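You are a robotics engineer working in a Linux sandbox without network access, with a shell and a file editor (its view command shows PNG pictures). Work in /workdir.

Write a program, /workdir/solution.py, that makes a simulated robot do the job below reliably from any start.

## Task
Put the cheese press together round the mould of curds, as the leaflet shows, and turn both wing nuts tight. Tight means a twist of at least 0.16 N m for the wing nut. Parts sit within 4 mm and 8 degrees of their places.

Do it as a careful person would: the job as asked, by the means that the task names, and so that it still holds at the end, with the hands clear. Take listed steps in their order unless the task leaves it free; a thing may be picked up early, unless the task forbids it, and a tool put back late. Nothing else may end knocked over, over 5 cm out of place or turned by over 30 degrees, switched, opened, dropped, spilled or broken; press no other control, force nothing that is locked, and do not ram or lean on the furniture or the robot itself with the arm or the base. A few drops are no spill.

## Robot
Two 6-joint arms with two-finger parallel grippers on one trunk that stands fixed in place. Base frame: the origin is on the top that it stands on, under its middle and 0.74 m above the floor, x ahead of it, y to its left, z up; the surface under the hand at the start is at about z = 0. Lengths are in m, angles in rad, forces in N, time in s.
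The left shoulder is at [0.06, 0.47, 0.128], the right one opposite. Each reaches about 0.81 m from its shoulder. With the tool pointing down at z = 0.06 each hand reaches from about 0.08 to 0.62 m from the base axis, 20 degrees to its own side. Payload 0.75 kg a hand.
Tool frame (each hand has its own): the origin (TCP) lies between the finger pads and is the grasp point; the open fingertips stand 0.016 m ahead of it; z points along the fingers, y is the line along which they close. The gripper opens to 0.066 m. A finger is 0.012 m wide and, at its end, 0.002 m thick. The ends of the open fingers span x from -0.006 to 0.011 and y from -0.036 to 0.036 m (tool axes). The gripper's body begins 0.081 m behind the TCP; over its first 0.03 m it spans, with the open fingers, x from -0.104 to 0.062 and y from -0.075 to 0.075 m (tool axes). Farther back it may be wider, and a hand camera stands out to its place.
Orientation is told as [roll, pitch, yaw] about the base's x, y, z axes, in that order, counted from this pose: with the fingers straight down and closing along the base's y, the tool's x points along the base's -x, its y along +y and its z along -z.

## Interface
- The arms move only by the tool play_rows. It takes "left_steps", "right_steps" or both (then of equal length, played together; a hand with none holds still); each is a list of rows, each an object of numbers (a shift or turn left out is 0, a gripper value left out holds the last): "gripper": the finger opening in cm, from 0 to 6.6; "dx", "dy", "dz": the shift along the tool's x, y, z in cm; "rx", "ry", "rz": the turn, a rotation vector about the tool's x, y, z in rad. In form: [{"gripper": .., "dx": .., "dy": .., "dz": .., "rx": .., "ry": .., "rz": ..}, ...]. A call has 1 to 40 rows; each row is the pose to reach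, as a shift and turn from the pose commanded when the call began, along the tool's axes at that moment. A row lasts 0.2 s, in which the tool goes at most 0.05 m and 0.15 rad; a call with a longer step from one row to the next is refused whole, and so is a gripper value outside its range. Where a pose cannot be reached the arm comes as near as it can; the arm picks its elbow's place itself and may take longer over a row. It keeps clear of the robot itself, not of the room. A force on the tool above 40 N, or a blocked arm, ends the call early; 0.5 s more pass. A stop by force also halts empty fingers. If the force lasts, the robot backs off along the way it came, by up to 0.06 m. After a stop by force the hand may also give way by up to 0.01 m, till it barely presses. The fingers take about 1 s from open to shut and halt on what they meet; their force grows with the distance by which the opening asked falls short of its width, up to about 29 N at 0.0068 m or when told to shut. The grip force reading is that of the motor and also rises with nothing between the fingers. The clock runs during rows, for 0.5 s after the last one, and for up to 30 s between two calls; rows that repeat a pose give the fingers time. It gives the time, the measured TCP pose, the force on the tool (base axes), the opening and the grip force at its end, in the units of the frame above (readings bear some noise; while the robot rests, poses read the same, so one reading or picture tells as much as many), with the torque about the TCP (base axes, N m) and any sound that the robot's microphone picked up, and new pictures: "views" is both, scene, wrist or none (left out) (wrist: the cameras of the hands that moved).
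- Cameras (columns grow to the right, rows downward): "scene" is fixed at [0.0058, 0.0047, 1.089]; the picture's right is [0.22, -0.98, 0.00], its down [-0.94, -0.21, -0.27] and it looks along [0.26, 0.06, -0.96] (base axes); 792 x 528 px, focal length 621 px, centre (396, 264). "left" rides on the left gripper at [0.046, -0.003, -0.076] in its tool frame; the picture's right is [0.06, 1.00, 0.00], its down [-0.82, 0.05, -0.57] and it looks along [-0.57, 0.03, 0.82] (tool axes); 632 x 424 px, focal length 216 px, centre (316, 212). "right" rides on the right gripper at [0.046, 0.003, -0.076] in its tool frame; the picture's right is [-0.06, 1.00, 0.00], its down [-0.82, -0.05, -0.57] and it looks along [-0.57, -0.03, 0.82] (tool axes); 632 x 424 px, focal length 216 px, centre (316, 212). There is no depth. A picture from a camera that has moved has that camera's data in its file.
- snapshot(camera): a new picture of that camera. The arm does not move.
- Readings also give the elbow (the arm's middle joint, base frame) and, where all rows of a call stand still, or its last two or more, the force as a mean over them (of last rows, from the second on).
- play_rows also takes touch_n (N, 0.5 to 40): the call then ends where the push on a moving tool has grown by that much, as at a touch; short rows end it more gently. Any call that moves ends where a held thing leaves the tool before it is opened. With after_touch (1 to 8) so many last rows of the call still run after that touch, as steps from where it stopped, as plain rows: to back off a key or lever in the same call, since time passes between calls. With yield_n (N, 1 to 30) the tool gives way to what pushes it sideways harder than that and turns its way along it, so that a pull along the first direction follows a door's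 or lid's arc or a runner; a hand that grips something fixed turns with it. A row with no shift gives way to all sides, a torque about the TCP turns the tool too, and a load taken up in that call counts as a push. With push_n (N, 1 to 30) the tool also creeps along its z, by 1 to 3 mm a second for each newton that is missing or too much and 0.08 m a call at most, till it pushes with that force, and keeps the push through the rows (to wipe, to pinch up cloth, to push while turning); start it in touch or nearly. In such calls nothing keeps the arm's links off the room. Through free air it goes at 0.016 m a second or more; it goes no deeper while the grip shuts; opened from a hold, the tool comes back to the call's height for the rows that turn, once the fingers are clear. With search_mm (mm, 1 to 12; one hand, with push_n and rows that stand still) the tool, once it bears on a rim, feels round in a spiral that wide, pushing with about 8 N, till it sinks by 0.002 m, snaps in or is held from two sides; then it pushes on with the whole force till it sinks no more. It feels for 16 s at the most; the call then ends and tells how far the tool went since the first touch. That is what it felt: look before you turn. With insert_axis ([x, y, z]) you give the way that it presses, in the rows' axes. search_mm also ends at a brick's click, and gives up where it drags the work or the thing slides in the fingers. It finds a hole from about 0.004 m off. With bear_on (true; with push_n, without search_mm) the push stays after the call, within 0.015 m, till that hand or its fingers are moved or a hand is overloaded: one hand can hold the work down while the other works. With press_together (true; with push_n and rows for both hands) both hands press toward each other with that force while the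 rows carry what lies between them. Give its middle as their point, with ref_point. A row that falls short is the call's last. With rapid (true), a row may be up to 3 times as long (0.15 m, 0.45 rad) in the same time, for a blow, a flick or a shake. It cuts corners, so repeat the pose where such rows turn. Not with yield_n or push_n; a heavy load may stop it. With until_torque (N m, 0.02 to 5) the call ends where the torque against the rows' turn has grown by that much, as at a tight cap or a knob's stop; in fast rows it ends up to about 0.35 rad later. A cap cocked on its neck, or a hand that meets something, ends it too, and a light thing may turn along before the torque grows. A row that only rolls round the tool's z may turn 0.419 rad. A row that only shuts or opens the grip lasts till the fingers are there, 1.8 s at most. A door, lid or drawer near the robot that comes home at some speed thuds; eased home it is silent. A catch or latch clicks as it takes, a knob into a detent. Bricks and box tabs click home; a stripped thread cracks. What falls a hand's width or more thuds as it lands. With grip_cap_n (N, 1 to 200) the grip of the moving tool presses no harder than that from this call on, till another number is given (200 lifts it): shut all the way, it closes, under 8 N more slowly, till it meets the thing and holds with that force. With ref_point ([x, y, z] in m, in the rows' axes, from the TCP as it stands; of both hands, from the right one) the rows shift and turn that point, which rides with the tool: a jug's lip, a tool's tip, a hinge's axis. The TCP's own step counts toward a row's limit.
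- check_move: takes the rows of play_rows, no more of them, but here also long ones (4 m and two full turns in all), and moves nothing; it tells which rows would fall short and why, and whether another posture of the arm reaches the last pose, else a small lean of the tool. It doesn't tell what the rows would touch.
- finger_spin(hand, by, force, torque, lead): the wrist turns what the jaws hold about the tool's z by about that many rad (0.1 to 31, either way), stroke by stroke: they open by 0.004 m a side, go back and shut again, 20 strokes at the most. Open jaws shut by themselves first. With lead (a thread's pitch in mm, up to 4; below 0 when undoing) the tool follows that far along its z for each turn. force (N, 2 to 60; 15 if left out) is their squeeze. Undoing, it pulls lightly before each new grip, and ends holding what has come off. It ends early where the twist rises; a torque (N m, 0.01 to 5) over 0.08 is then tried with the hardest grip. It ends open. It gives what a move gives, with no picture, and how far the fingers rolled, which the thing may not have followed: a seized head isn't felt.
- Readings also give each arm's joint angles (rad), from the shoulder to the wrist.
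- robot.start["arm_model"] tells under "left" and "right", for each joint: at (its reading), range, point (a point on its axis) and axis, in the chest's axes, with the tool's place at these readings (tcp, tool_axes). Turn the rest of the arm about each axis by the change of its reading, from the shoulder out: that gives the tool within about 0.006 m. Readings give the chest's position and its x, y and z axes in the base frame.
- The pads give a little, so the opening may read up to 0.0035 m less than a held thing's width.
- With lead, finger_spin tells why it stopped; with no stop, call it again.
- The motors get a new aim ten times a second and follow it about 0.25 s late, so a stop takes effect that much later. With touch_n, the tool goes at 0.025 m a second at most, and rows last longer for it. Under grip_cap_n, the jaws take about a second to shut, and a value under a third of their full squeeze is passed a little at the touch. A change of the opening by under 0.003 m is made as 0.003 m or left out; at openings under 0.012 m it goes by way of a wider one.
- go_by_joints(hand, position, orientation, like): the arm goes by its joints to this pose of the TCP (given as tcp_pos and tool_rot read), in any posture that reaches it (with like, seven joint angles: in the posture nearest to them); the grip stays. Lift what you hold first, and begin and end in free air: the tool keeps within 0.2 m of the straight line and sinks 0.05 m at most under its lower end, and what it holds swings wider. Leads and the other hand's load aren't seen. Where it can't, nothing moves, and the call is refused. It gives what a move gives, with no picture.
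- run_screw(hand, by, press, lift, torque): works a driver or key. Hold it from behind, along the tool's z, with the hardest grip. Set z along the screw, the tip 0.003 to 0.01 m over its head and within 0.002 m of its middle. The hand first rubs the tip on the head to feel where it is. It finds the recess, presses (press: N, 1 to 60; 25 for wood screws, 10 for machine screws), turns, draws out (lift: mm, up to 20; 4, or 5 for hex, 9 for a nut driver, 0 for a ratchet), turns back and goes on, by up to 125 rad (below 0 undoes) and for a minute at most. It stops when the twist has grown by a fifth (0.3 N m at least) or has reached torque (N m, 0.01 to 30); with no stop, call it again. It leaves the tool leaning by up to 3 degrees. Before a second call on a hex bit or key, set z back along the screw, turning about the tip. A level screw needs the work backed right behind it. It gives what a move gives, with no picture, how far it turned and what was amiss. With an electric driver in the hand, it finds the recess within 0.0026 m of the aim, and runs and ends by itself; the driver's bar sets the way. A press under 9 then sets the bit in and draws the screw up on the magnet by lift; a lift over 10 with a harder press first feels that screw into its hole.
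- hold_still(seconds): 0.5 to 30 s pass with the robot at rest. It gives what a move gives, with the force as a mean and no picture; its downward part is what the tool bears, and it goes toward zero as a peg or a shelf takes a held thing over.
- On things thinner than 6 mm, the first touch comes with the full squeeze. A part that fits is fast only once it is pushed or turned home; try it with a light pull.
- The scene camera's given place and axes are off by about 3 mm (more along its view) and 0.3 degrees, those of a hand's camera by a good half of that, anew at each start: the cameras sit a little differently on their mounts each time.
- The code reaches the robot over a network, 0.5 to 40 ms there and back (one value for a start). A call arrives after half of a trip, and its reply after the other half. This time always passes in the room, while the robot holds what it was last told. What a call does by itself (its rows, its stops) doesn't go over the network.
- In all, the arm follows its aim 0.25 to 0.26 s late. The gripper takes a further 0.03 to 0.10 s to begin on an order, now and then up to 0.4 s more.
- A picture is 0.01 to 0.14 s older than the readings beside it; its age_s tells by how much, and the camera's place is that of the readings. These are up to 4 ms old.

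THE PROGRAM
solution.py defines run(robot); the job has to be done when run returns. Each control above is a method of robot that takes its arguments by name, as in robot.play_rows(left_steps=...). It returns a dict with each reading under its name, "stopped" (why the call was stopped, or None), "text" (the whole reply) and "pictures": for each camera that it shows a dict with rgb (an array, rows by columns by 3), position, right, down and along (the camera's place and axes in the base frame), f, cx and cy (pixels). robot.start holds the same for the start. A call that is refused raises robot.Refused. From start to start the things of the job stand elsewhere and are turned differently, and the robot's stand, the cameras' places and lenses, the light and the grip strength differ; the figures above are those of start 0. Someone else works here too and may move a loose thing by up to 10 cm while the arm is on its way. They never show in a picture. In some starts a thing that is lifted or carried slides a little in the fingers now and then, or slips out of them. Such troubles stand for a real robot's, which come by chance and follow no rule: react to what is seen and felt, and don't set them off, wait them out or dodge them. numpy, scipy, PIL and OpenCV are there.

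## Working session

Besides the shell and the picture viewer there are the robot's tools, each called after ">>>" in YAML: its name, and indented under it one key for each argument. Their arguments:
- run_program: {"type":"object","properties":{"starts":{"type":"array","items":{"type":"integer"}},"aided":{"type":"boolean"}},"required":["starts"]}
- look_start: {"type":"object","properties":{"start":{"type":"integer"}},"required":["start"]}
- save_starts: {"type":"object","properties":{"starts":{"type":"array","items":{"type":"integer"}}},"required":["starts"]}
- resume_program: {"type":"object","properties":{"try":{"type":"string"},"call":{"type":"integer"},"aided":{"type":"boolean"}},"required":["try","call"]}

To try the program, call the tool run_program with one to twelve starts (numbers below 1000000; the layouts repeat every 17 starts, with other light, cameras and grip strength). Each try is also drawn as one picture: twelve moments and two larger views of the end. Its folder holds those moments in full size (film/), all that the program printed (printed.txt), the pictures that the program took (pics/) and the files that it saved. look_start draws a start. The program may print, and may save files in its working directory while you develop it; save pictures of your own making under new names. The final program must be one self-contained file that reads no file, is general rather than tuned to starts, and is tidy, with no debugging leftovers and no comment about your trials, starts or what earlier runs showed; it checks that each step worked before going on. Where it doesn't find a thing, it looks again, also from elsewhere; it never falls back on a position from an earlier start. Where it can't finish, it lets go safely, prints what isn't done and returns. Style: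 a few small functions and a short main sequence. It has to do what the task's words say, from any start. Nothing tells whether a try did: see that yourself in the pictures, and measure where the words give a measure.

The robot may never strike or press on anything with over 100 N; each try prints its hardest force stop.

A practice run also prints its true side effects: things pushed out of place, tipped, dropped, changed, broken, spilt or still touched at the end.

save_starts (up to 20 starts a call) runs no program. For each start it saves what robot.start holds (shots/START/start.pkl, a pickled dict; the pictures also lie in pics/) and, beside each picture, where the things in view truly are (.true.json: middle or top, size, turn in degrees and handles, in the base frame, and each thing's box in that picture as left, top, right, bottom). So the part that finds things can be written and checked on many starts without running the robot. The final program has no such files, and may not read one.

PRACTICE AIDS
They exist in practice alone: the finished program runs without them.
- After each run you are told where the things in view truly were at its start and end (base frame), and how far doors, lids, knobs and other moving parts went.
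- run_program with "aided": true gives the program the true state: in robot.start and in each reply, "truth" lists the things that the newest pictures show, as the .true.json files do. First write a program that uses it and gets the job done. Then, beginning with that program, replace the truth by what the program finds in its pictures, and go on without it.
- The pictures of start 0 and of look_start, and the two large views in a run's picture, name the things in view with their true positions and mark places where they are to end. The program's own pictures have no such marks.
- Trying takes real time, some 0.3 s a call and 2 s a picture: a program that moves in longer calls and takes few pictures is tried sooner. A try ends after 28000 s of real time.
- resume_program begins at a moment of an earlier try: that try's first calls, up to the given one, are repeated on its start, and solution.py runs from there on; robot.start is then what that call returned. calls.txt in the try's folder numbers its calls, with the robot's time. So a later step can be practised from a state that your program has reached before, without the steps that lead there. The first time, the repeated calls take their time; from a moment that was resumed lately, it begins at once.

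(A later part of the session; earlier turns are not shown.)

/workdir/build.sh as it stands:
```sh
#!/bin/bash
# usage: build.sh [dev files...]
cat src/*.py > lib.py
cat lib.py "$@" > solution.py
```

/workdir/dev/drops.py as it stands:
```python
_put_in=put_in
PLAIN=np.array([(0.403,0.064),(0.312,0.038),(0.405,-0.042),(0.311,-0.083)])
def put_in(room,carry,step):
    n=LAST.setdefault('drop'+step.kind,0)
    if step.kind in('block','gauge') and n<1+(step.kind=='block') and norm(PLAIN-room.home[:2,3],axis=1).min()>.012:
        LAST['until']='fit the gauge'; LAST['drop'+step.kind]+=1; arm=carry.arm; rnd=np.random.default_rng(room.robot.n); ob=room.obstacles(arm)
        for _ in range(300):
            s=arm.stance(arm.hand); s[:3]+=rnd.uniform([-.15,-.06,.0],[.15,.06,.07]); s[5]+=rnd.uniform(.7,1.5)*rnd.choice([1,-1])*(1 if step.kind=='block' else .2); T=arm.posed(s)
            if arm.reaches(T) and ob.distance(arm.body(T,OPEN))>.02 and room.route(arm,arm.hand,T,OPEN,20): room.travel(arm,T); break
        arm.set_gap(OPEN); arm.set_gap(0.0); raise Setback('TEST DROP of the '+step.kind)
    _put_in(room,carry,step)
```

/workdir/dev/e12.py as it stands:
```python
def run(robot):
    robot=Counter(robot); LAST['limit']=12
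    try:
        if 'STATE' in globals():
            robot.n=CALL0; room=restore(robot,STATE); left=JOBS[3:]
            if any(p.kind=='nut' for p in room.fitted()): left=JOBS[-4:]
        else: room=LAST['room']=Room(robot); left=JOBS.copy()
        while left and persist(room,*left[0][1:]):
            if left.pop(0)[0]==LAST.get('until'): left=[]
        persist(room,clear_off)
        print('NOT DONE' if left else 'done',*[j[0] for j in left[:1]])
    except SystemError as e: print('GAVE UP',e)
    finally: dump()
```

```bash
cd /workdir && cat src/d_arm.py src/i_nuts.py
```

```text
# ---------------------------------------------------------------- the arms

UPPER_ARM, FOREARM, HAND = np.array([0.0596, 0.3]), 0.3, 0.1997
JOINT_RANGE = np.array([[-3.0, -1.75, 0.5, -2.6, 0.2, -3.0], [3.0, 1.19, 2.75, 2.6, 2.12, 3.0]])
BIG_JOINTS = np.array([1, 1, 1, 0, 0, 0])
OPEN, SHUT = 0.066, 0.8 * MM
PARKED = (0, 0.22, 0.28, 0, 0, 0)
# What calibration finds for an arm, and how far each is expected to lie from its usual value:
# joint offsets, sag of three joints, shift and tilt of the arm's foot, shift and turn of the camera.
USUAL = np.zeros(20)
UNUSUAL = np.r_[0.025, 0.01, 0.01, 0.05, 0.025, 0.05, [0.001] * 3, [2.5 * MM] * 3, [0.005] * 2, [0.8 * MM] * 3, [0.003] * 3]


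def read_turn(angles):
    roll, pitch, yaw = angles
    return turn(Z * yaw) @ turn(Y * pitch) @ turn(X * roll) @ DOWN


def turn_angles(R):
    R = R @ DOWN
    return [float(a) for a in (np.arctan2(R[2, 1], R[2, 2]), -np.arcsin(R[2, 0]), np.arctan2(R[1, 0], R[0, 0]))]


class Arm:
    """One arm: its kinematics as calibrated, its camera, and moves that allow for joint friction."""

    def __init__(self, robot, side):
        self.robot, self.side = robot, side
        self.sign = 1 if side == "left" else -1
        self.senses = np.array([-self.sign, 1, 1, -self.sign, 1, -self.sign])
        start = robot.start
        self.shoulder = np.array(start["arm_model"][side]["point"][1]) + Z * start["chest position"][2]
        self.lens = start["pictures"][side]
        self.table = View(self.lens).table
        self.other, self.held, self.grasp = None, None, None
        self.edges, self.twists = np.zeros((2, 6)), []
        self.take(start)
        self.aim = self.q.copy()
        self.camera = inv(self.forward(self.q)) @ camera_pose(self.lens)
        self.tune(USUAL)

    def tune(self, values):
        self.offset, self.sag, shift, tilt, camera = np.split(values, [6, 9, 12, 14])
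        self.foot = pose(self.shoulder + shift, turn([*tilt, 0])) @ pose(-self.shoulder)
        self.mount = moved(self.camera, camera[:3], camera[3:])

    # kinematics

    def forward(self, q):
        R = turn(Z * q[0])
        elbow = self.shoulder + R @ turn(Y * q[1]) @ [UPPER_ARM[0], 0, UPPER_ARM[1]]
        R = R @ turn(Y * (q[1] + q[2]))
        wrist = elbow + FOREARM * R[:, 2]
        R = R @ turn(Z * q[3]) @ turn(Y * q[4]) @ turn(Z * q[5])
        return pose(wrist + HAND * R[:, 2], R)

    def slopes(self, q):
        T = self.forward(q)
        return np.array([change(T, self.forward(q + step)) for step in 1e-5 * np.eye(6)]).T / 1e-5

    def inverse(self, T):
        """The elbow-up joint angles for a pose; beyond its reach the elbow comes out straight."""
        wrist = T[:3, 3] - HAND * T[:3, 2] - self.shoulder
        upper, kink = norm(UPPER_ARM), np.arctan2(*UPPER_ARM)
        bend = np.arccos(np.clip((wrist @ wrist - upper ** 2 - FOREARM ** 2) / (2 * upper * FOREARM), -1, 1))
        rise = np.arctan2(norm(wrist[:2]), wrist[2]) - np.arctan2(FOREARM * np.sin(bend), upper + FOREARM * np.cos(bend))
        R = turn(-Y * (rise + bend)) @ turn(-Z * bearing(wrist)) @ T[:3, :3]
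        return np.array([bearing(wrist), rise - kink, bend + kink, np.arctan2(R[1, 2], R[0, 2]),
                         np.arccos(np.clip(R[2, 2], -1, 1)), np.arctan2(R[2, 1], -R[2, 0])])

    def weights(self, q):
        """The torque that weight puts on the shoulder, the elbow and the wrist."""
        upper = UPPER_ARM @ [np.cos(q[1]), np.sin(q[1])]
        fore, hand = FOREARM * np.sin(q[1] + q[2]), HAND * np.sin(q[1] + q[2] + q[4])
        return 9.81 * np.cumsum([0.34 * hand, 1.32 * fore, 2.1 * upper])[::-1]

    def error(self, q):
        """How far the true joint angles lie from the readings: fixed offsets and sag under weight."""
        return self.offset + np.insert(self.sag * self.weights(q), [0, 2, 3], 0)

    def trail(self, q):
        """How far each joint comes to rest from its aim on average, and how far friction adds to that."""
        shoulder, elbow, wrist = self.weights(q)
        return (np.array([0, 2.7 * shoulder, 2.1 * elbow, 0, 4 * wrist, 0]) * 1e-3,
                np.array([5, 1.5 + 1.6 * abs(shoulder), 2 + 1.8 * abs(elbow), 1.5, 1.5, 2.5]) * 1e-3)

    def solve(self, T):
        """The readings at which the hand truly has pose T."""
        true = self.inverse(inv(self.foot) @ T)
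        return true - self.error(true - self.error(true))

    def strain(self, T):
        """How awkward a pose is for this arm: small where it is easy, infinite where it is out of reach."""
        q = self.solve(T)
        room = np.minimum(q - JOINT_RANGE[0], JOINT_RANGE[1] - q)
        return np.inf if room.min() < 0 else float((0.12 / (room + 0.1)).sum() + 0.03 * q[5] ** 2)

    def reaches(self, T):
        return self.strain(T) < np.inf

    def body(self, T, gap, loaded=True):
        """Points on the forearm, the hand and, if loaded, what it holds."""
        finger = FINGER_SKIN + Y * gap / 2
        points = [HAND_SKIN, finger, finger * [1, -1, 1]]
        if self.held and loaded:
            points.append(apply(self.grasp, self.held.skin))
        q, wrist = self.inverse(T), T[:3, 3] - HAND * T[:3, 2]
        back = turn(Z * q[0]) @ turn(Y * (q[1] + q[2])) @ -Z
        return np.vstack([apply(T, np.vstack(points)), wrist - 0.045 * Z + np.outer(np.arange(0, FOREARM, 0.02), back)])

    def hand_at(self, q):
        return self.foot @ self.forward(q + self.error(q))

    @property
    def hand(self):
        return self.hand_at(self.q)

    @property
    def parked(self):
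        return norm((self.hand - self.posed(PARKED))[:3, 3]) < 0.03

    def stance(self, T):
        """A hand pose as bearing, distance and height from the arm's foot, heading, bank and tilt."""
        out = T[:3, 3] - self.shoulder
        R = turn(-Z * bearing(out)) @ T[:3, :3] @ DOWN
        return np.array([bearing(out), norm(out[:2]), T[2, 3], np.arctan2(-R[0, 1], R[1, 1]),
                         np.arcsin(np.clip(R[2, 1], -1, 1)), np.arctan2(R[2, 0], R[2, 2])])

    def posed(self, stance):
        towards, distance, height, heading, bank, tilt = stance
        position = [*self.shoulder[:2] + distance * turn(Z * towards)[:2, 0], height]
        return pose(position, turn(Z * (towards + heading)) @ turn(X * bank) @ turn(-Y * tilt) @ DOWN)

    def sweep(self, A, B):
        """The poses after A up to B, along an arc round the arm's foot."""
        a, b = self.stance(A), self.stance(B)
        n = int(np.ceil(max(norm((b - a)[:3] * [max(a[1], b[1]), 1, 1]) / 0.03, abs(b - a)[[0, 3, 4, 5]].sum() / 0.11, 1)))
        return [self.posed(a + (b - a) * k / n) for k in range(1, n + 1)]

    # readings and pictures

    def take(self, reply):
        """Takes in the readings; the joint angles are sharpened by the pose, which has other noise."""
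        side = self.side
        T = pose(reply[side + "_tcp_pos"], read_turn(reply[side + "_tool_rot"]))
        self.joints = list(reply[side + "_joint angles"])
        q = np.delete(self.joints, 2) * self.senses
        weight = 1 / np.repeat([0.15 * MM, 1.2e-3, 0.5e-3], [3, 3, 6])
        slopes = np.vstack([self.slopes(q), np.eye(6)]) * weight[:, None]
        self.q = q + np.linalg.lstsq(slopes, np.r_[change(self.forward(q), T), [0] * 6] * weight)[0]
        self.gap = reply[side + "_finger_gap"]
        self.force, self.torque = np.array(reply[side + "_ft_force"]), np.array(reply[side + "_torque"])

    def fingers(self, hand):
        return [(shape, hand @ pose(Y * side * self.gap / 2)) for side, shape in FINGERS.items()]

    def shapes(self):
        return [*self.fingers(self.hand), (HAND_SHAPE, self.hand)]

    def picture(self):
        return self.robot.snapshot(camera=self.side)["pictures"][self.side]

    def hiders(self, hand):
        """What of the robot stands in the camera's way: these fingers and the other hand."""
        return self.fingers(hand) + self.other.shapes()

    def look(self):
        return View(self.picture(), self.hand @ self.mount, self.hiders(self.hand), self.table)

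    # calibration

    def find_mount(self, pictures):
        """Corrects the camera's place on the hand by where the open fingertips show."""
        tips = [finger(side, 11, OPEN / MM) for side in (1, -1)]
        spread = [3 * MM] * 3 + [0.2 * DEG] * 3
        fits = [refine([View(p, self.camera, table=self.table)], [Fit(tips, np.eye(4), spread)], reaches=(12, 8, 4, 2.5, 2))
                for p in pictures]
        shift = np.median([change(np.eye(4), fit.T) for fit in fits], axis=0)
        self.camera = inv(moved(np.eye(4), shift[:3], shift[3:])) @ self.camera
        self.tune(USUAL)

    # moves

    def reset(self, T):
        """Goes to T through free air by the joints, which makes the robot's aim known."""
        aim = self.solve(T)
        goal = self.forward(aim)
        self.take(self.robot.go_by_joints(hand=self.side, position=goal[:3, 3].tolist(),
                                          orientation=turn_angles(goal[:3, :3]), like=self.joints))
        self.aim = aim

    def spaced(self, aims):
        """These joint aims, with more between those that lie farther apart than a row can go."""
        rows = [self.aim]
        for aim in aims:
            step, rolls = change(self.forward(rows[-1]), self.forward(aim)), np.array_equal(aim[:5], rows[-1][:5])
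            size = abs(aim[5] - rows[-1][5]) / 0.36 if rolls else max(norm(step[:3]) / 0.045, norm(step[3:]) / 0.14)
            rows += list(np.linspace(rows[-1], aim, int(size) + 2)[1:])
        return rows[1:]

    def rows(self, aims, gap):
        """Joint aims, with an opening if one is given, as the rows that the robot takes."""
        back, rows, spin = inv(self.forward(self.aim)), [], np.zeros(3)
        for aim in aims:
            step = back @ self.forward(aim)
            last, spin = spin, turn_vector(step[:3, :3])
            if norm(spin - last) > np.pi:
                spin -= 2 * np.pi * unit(spin)
            rows.append(dict(zip(("dx", "dy", "dz", "rx", "ry", "rz"), np.r_[step[:3, 3] * 100, spin].tolist())))
            if gap is not None:
                rows[-1]["gripper"] = float(gap * 100)
        return {self.side + "_steps": rows}

    def accepts(self, poses, gap):
        """Whether the robot, which keeps its own distance from its body, would take the hand through these poses."""
        aims = [self.solve(T) for T in poses[::-1 - len(poses) // 40][::-1]]
        return "fall short" not in self.robot.check_move(**self.rows(aims, gap))["text"]

    def play(self, aims, gap=None, **options):
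        """Plays rows through the given joint aims."""
        aims = self.spaced(aims)
        for first in range(0, len(aims), 40):
            reply = self.robot.play_rows(**self.rows(aims[first:first + 40], gap), **options)
            self.take(reply)
            self.aim = aims[first:first + 40][-1]
            if reply["stopped"] or "hand out of reach" in reply["text"]:
                self.aim = self.q.copy()
                raise Setback("the %s arm was %s" % (self.side, reply["stopped"] or "at the end of its reach"))

    def follow(self, poses, gap=None):
        """Moves the hand through true poses, aiming each joint ahead by as much as it trails."""
        last, aims = self.q, []
        sag, friction = self.trail(last)
        lag = np.clip((self.aim + sag - last) / friction, -1, 1)
        for T in poses:
            q = self.solve(T)
            sag, friction = self.trail(q)
            lag = np.clip(lag + (q - last) / 0.003, -1, 1)
            aims.append(q - sag + lag * friction)
            last = q
        self.play(aims, gap)
        self.edges = np.zeros((2, 6))

    def go(self, T, step=0.02):
        self.follow(between(self.hand, T, step))

    def nudge(self, shift):
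        """Moves the aim on from where it is, whatever the hand has made of it, as far as elbow and wrist allow."""
        T = self.forward(self.aim)
        aims = [self.inverse(P) for P in between(T, moved(T, shift), 0.008)]
        self.play([aim for aim in aims if aim[2] >= min(self.aim[2], 0.4) and aim[4] <= max(self.aim[4], 2.16)])

    def steer(self, T):
        """One small step to pose T.  Each big joint that is off is aimed past its friction; what the
        joints then fall short by goes into edges, one row for each way of turning."""
        goal, before = self.solve(T), self.q
        sag, friction = self.trail(goal)
        way = np.sign(goal - before) * (abs(goal - before) > 0.8e-3) * BIG_JOINTS
        share = np.array([1 + way, 1 - way]) / 2
        self.play([goal - sag + way * friction + (share * self.edges).sum(0)])
        short = (goal - self.q) * np.where(BIG_JOINTS, 0.6 * abs(way), 0.35)
        stuck = abs(way) * ((self.q - before) * way < 0.5e-3) > 0
        short[stuck] = (way * np.maximum(abs(short), 1.5e-3))[stuck]
        self.edges = np.clip(self.edges + np.ceil(share) * short, -0.014, 0.014)

    def miss(self, T):
        """How far the held part, or else the hand, lies from where it would be with the hand at T."""
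        point = self.grasp[:3, 3] if self.held else np.zeros(3)
        return apply(T, point) - apply(self.hand, point)

    def settle(self, T, within, tries=10):
        """Steers the hand till it is that near to pose T (twice that in height)."""
        for _ in range(tries):
            if norm(self.miss(T) * [1, 1, 0.5]) < within and norm(change(self.hand, T)[3:]) < 0.4 * DEG + 5 * within:
                break
            self.steer(T)
        say("   settle", _, self.miss(T) * 1e3, level=2)

    def sink(self, T, step):
        """Lowers the hand straight to pose T, unless it comes to bear on something; tells the height left."""
        left = lowest = -self.miss(T)[2]
        pressed, edges, free = 0, self.edges, None
        while left > 0.6 * MM and pressed < min(left, 5 * MM):
            self.steer(moved(T, Z * max(left - step, -0.5 * MM)))
            left, pressed = -self.miss(T)[2], pressed + 0.6 * step
            say("   sink", self.miss(T) * 1e3, "pressed %.1f" % (pressed * 1e3), self.force, level=2)
            if left < lowest - 0.4 * step:
                lowest, pressed, edges = left, 0, self.edges
            if free is None or not pressed:
                free = self.force[2]
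            elif self.force[2] > free + 7:
                break
        self.edges = edges
        return left

    def roll(self, angle):
        """Turns the wrist alone, to that reading."""
        self.play([np.r_[self.aim[:5], angle]])

    def set_gap(self, gap):
        self.play([self.aim], gap, grip_cap_n=200)
        self.play([self.aim] * 2)

    def relax(self):
        """Takes off what the arm presses or pulls with."""
        self.play([self.q - self.trail(self.q)[0] + self.edges.mean(0)])


# ---------------------------------------------------------------- turning the wing nuts

ON_ROD = np.array([0.7 * MM, 0.7 * MM, 1.5 * MM, 0.3 * DEG, 0.3 * DEG, 6 * DEG])
PITCH, LOWEST = 1.25 * MM, 190.3 * MM
WIDE, ROLL_END = 0.056, 1.6
TIGHT = 0.27  # N m over the wrist's friction: the 0.16 N m asked for, and a margin for the reading's scatter


def over_nut(arm, nut):
    """The hand pose that takes a nut by its hub from above, with the wrist wound back."""
    hands = [nut.T @ twist @ GRIPS["nut"][0].T for twist in turns("nut")]
    return min(hands, key=lambda T: abs(arm.solve(T)[5] - (ROLL_END - np.pi + 0.4)))


def see_nut(room, arm, nut):
    """Finds the press, and how a nut is turned on it, by a look from the hand over that nut."""
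    view = press_view(room, arm, nut, 0)
    if not view:
        raise Setback("the press does not show where it should be")
    others = room.things(nut)
    fits = [locate(view, nut.shape, moved(nut.T, spin=Z * yaw * DEG), ON_ROD, 0, others) for yaw in range(-90, 90, 10)]
    fit = max(fits, key=lambda fit: fit.support)
    note("nut", arm, view, nut, fit, level=2)
    if fit.support < 0.45:
        raise Setback("a wing nut does not show where it should be")
    nut.seat = moved(nut.seat, spin=Z * change(nut.T, fit.T)[5])
    room.move_base(room.base.T)


def stroke(room, arm, nut):
    """Turns a nut on by about half a turn, or till it is tight; tells whether it is."""
    arm.roll(arm.solve(over_nut(arm, nut))[5])
    arm.settle(over_nut(arm, nut), 0.7 * MM)
    arm.set_gap(0.0)
    check_grip(arm, HUB, "wing nut")
    start, twist = arm.q[5], 0
    while arm.aim[5] < ROLL_END and twist < TIGHT:
        arm.roll(arm.aim[5] + (0.26 if twist < 0.07 else 0.08))
        arm.twists.append(abs(arm.torque[2]))
        twist = arm.twists[-1] - np.median(arm.twists)
    turned = arm.q[5] - start
    nut.seat = moved(nut.seat, -Z * min(PITCH * turned / (2 * np.pi), nut.seat[2, 3] - LOWEST), -Z * turned)
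    room.move_base(room.base.T)
    say("   z %.1f gap %.1f" % (nut.T[2, 3] * 1e3, arm.gap * 1e3), np.array(arm.twists[-8:]), arm.force.round(), level=1 + (twist < 0.1))
    arm.relax()
    arm.set_gap(WIDE)
    return twist >= TIGHT


def turn_nut(room, nut, strokes):
    """Turns a nut on by that many strokes at most; tells whether it is tight."""
    look_round(room)
    arm = min(room.arms, key=lambda arm: norm((arm.shoulder - nut.T[:3, 3])[:2]))
    room.travel(arm, moved(over_nut(arm, nut), Z * 0.027), WIDE)
    see_nut(room, arm, nut)
    arm.settle(moved(over_nut(arm, nut), Z * 0.02), 1.5 * MM)
    arm.sink(over_nut(arm, nut), 3 * MM)
    for _ in range(strokes):
        see_nut(room, arm, nut)
        say("      true", np.round(true_rel(room, nut), 0) if true_rel(room, nut) is not None else None, "base", mm(change(room.home, room.base.T))[[0, 1, 5]].round(1), true_stack(room), level=2)
        if tight := stroke(room, arm, nut):
            break
    arm.go(moved(arm.hand, Z * 0.027), 0.01)
    return tight


def tighten(room):
    """Turns both nuts down by turns, so that the bar stays level, and then tries each once more."""
    nuts = [part for part in room.fitted() if part.kind == "nut"]
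    slide_press(room, out_of_reach, 0.027)
    for strokes in (7, 12, 3):
        tight = [turn_nut(room, nut, strokes) for nut in nuts]
        checkpoint(room, "round")
    if not all(tight):
        raise Setback("the wing nuts do not come tight")
```

```bash
cd /workdir && ./build.sh dev/common.py dev/drops.py dev/e12.py && python -c "import solution" && cat dev/common.py | head -120
```

```text
import pickle, time
np.set_printoptions(precision=2,suppress=True,linewidth=200)
NAMES={'cheese press base':'base','drip tray':'tray','draining dish':'dish','curd mould':'mould','wooden follower':'follower','pusher block':'block','pressure bar':'bar','pressure gauge':'gauge','press spring':'spring','brass collar':'collar','wing nut':'nut'}
def truths(r): return [(NAMES[t['name']],t) for t in r.get('truth',[]) if t['name'] in NAMES]
def truth_pose(t): return upright([*t['centre'][:2],t['foot_top_z'][0]],t['yaw']*DEG)
def mm(d): return np.r_[d[:3]*1e3,d[3:]/DEG]
LOG=[]; VERB=0; LAST={"limit":5}
def say(*a,level=1):
    if level<=VERB: print(*a)
    LAST.setdefault('all',[]).append('.'*int(level>1)+' '.join(map(str,a)))
def keep(view): return dict(image=cv2.imencode('.jpg',view.image.astype(np.uint8),[cv2.IMWRITE_JPEG_QUALITY,95,cv2.IMWRITE_JPEG_SAMPLING_FACTOR,cv2.IMWRITE_JPEG_SAMPLING_FACTOR_444])[1],camera=view.T,f=view.f,centre=view.centre,table=view.table,front=[([(q.corners,q.colour,q.flat) for q in sh],T) for sh,T in view.front])
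def note(tag,arm,view,part,fit,level=2):
    say('[%d] %s %s: moved'%(len(LOG),tag,part.kind),mm(change(part.T,fit.T)),'sup %.2f/%.2f n %d'%(fit.support,fit.weakest,fit.count),level=level if fit.weakest>.5 else 1)
    LOG.append(dict(tag=tag,views=[keep(view)],fits=[(part.kind,part.T.copy(),fit.T)],others=[(p.kind,p.T.copy()) for p in LAST['room'].parts if p is not part]))
def note_all(room,views,parts,fits):
    say('[%d] %d views'%(len(LOG),len(views)),' '.join('%s %.2f/%.2f/%d'%(p.kind[:3],f.support,f.weakest,f.count) for p,f in zip(parts,fits)),'moved',mm(change(parts[-1].T,fits[-1].T)),level=2 if fits[-1].weakest>.5 else 1)
    LOG.append(dict(tag='measure',truth=sum((truths(r) for r in room.robot.shots[::-1][:2]),[]),views=[keep(v) for v in views],fits=[(p.kind,p.T.copy(),f.T) for p,f in zip(parts,fits)],others=[(p.kind,p.T.copy()) for p in room.parts if p not in parts]))
def dump():
    pickle.dump(LOG,open('log.pkl','wb')); open('all.txt','w').write('\n'.join(LAST.get('all',[])))
class Counter:
    def __init__(s,robot): s.r=robot; s.n=0; s.start=robot.start; s.Refused=robot.Refused; s.last=None; s.shots=[]
    def __getattr__(s,k):
        if k.startswith('__'): raise AttributeError(k)
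        f=getattr(s.r,k)
        def call(**kw):
            s.n+=1; s.last=f(**kw)
            if k=='snapshot': s.shots=s.shots[-1:]+[s.last]
            return s.last
        return call
def checkpoint(room,tag):
    rb=room.robot; room.robot=None
    for a in room.arms: a.robot=None
    pickle.dump(dict(lens={a.side:dict(a.lens,rgb=np.zeros((424,632,1),np.uint8)) for a in room.arms},arms=[{k:v for k,v in vars(a).items() if k not in('held','other','lens')} for a in room.arms],scene_error=room.scene_error,home=room.home,held=[room.parts.index(a.held) if a.held else None for a in room.arms],parts=[(p.kind,p.T,p.seat) for p in room.parts],fixed=[([k for k in('CAMERA_POST','ARM_FOOT','HOLDER','LEAFLET') if globals()[k] is sh][0],T) for sh,T in room.fixed]),open('state_%d.pkl'%rb.n,'wb'))
    room.robot=rb
    for a in room.arms: a.robot=rb
    say('== %s call %d cpu %.0f'%(tag,rb.n,time.process_time()))
def restore(robot,data):
    LENS=data.get('lens') or {k:dict(f=216.,cx=316,cy=212,rgb=np.zeros((424,632,1),np.uint8)) for k in('left','right')}
    room=Room.__new__(Room); room.robot=robot; room.random=np.random.default_rng(0)
    room.parts=[Part(k,T) for k,T,s in data['parts']]
    for p,(k,T,s) in zip(room.parts,data['parts']): p.seat=s
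    room.base=room.parts[0]; room.fixed=[(globals()[sh],T) for sh,T in data['fixed']]; room.failed=[]; room.begun=None; room.handled=None; room.scene=None; room.home=data.get('home',room.base.T); room.scene_error=data['scene_error']; room.arms=[]
    for d,h in zip(data['arms'],data['held']):
        a=Arm.__new__(Arm); a.edges=np.zeros((2,6)); a.twists=[]; vars(a).update(d); a.robot=robot; a.held=None if h is None else room.parts[h]; room.arms.append(a); a.lens=LENS[a.side]
    room.arms[1].other,room.arms[0].other=room.arms
    LAST['room']=room; return room
def aided_room(robot):
    room=LAST['room']=Room(robot)
    for a in room.arms:
        a.reset(a.posed(PARKED)); a.find_mount([robot.start['pictures'][a.side],a.picture()])
    sc=robot.snapshot(camera='scene')
    for n,t in truths(sc):
        T=truth_pose(t)
        if n=='nut': T=T@pose([0,0,.008],turn(X*np.pi/2))@pose([0,0,-.011])
        room.parts.append(Part(n,T))
        if n=='gauge': room.fixed.append((HOLDER,T))
    room.base=room.parts[0]; room.base.seat=np.eye(4); add_leaflet(room,sc)
    return room
def true_rel(room,part):
    tr=sum((truths(r) for r in room.robot.shots[::-1][:2]),[])
    B=[t for n,t in tr if n=='base']; C=[t for n,t in tr if n==part.kind]
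    if not B or not C: return None
    t=min(C,key=lambda t:norm(np.array(t['centre'])-part.T[:3,3])); B=truth_pose(B[0]); B[2,3]=0
    if abs(wrap(bearing(B[:,0])-bearing(room.base.T[:,0])))>1.5: B=B@upright([0,0,0],np.pi)
    return np.r_[apply(inv(B),t['centre'])[:2]*1e3,np.array(t['foot_top_z'])*1e3,wrap(t['yaw']*DEG-bearing(B[:,0]),np.pi)/DEG]
def report(room,arm,part=None,fresh=False):
    part=part or arm.held; room.things()
    if fresh: arm.other.picture()
    if not room.robot.shots or 'truth' not in room.robot.shots[-1]: return
    R=inv(room.base.T)@part.T; say('   believed',np.r_[R[:3,3]*1e3,R[:2,2]/DEG,wrap(bearing(R[:,0]),np.pi)/DEG].round(1),'true',np.round(true_rel(room,part),1) if true_rel(room,part) is not None else None)
def add_leaflet(room,r):
    for t in r['truth']:
        if t['name']=='leaflet': room.fixed.append((LEAFLET,upright([*t['centre'][:2],0],t['yaw']*DEG+np.pi/2)@pose([-.096,0,0])))
def truth_near(room,kind,T):
    C=[t for r in room.robot.shots[::-1][:1] for n,t in truths(r) if n==kind]
    if not C: return 'unseen'
    c=apply(T,[0,0,.011*(kind=='nut')]); t=min(C,key=lambda t:norm(np.array(t['centre'][:2])-c[:2])); return '%.0f'%(norm(np.array(t['centre'][:2])-c[:2])*1e3)
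def note_seen(room,view,part,score):
    near=view.f<400; d=truth_near(room,part.kind,part.T)
    say('[%d] %s %s'%(len(LOG),'near' if near else 'scene',part.kind),(part.T[:2,3]*1e3).round(),'lean %.0f score %.2f off %s'%(lean(part.T)/DEG,score,d),level=1 if score<.4+.1*near or d=='unseen' or int(d)>15 else 2)
    if near: LOG.append(dict(tag='seen',views=[keep(view)],fits=[(part.kind,part.T.copy(),part.T.copy())],others=[(p.kind,p.T.copy()) for p in room.parts if p is not part]))
def note_plan(part,c,direct):
    say('##',part.kind,c.arm.side,'cost %.1f'%c.cost,'pick',np.degrees(c.arm.stance(c.start)[3:]).round(),'put',np.degrees(c.arm.stance(c.end)[3:]).round(),'' if direct else 'RELAY')
def note_setback(room):
    import sys; LAST.setdefault('all',[]).append('SETBACK call %d log %d: %s'%(room.robot.n,len(LOG),sys.exc_info()[1]))
    checkpoint(room,'setback'); LAST['setbacks']=LAST.get('setbacks',0)+1
    if LAST['setbacks']>LAST.get('limit',3): raise SystemError('too many setbacks')
def true_stack(room):
    tr=dict(sum((truths(r) for r in room.robot.shots[-1:]),[]))
    return ' '.join('%s(%.0f,%.0f)'%(k[0],*(np.array(tr[k]['centre'])-tr['base']['centre'])[:2]*1e3) for k in STACK+('bar',) if k in tr and 'base' in tr)
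```

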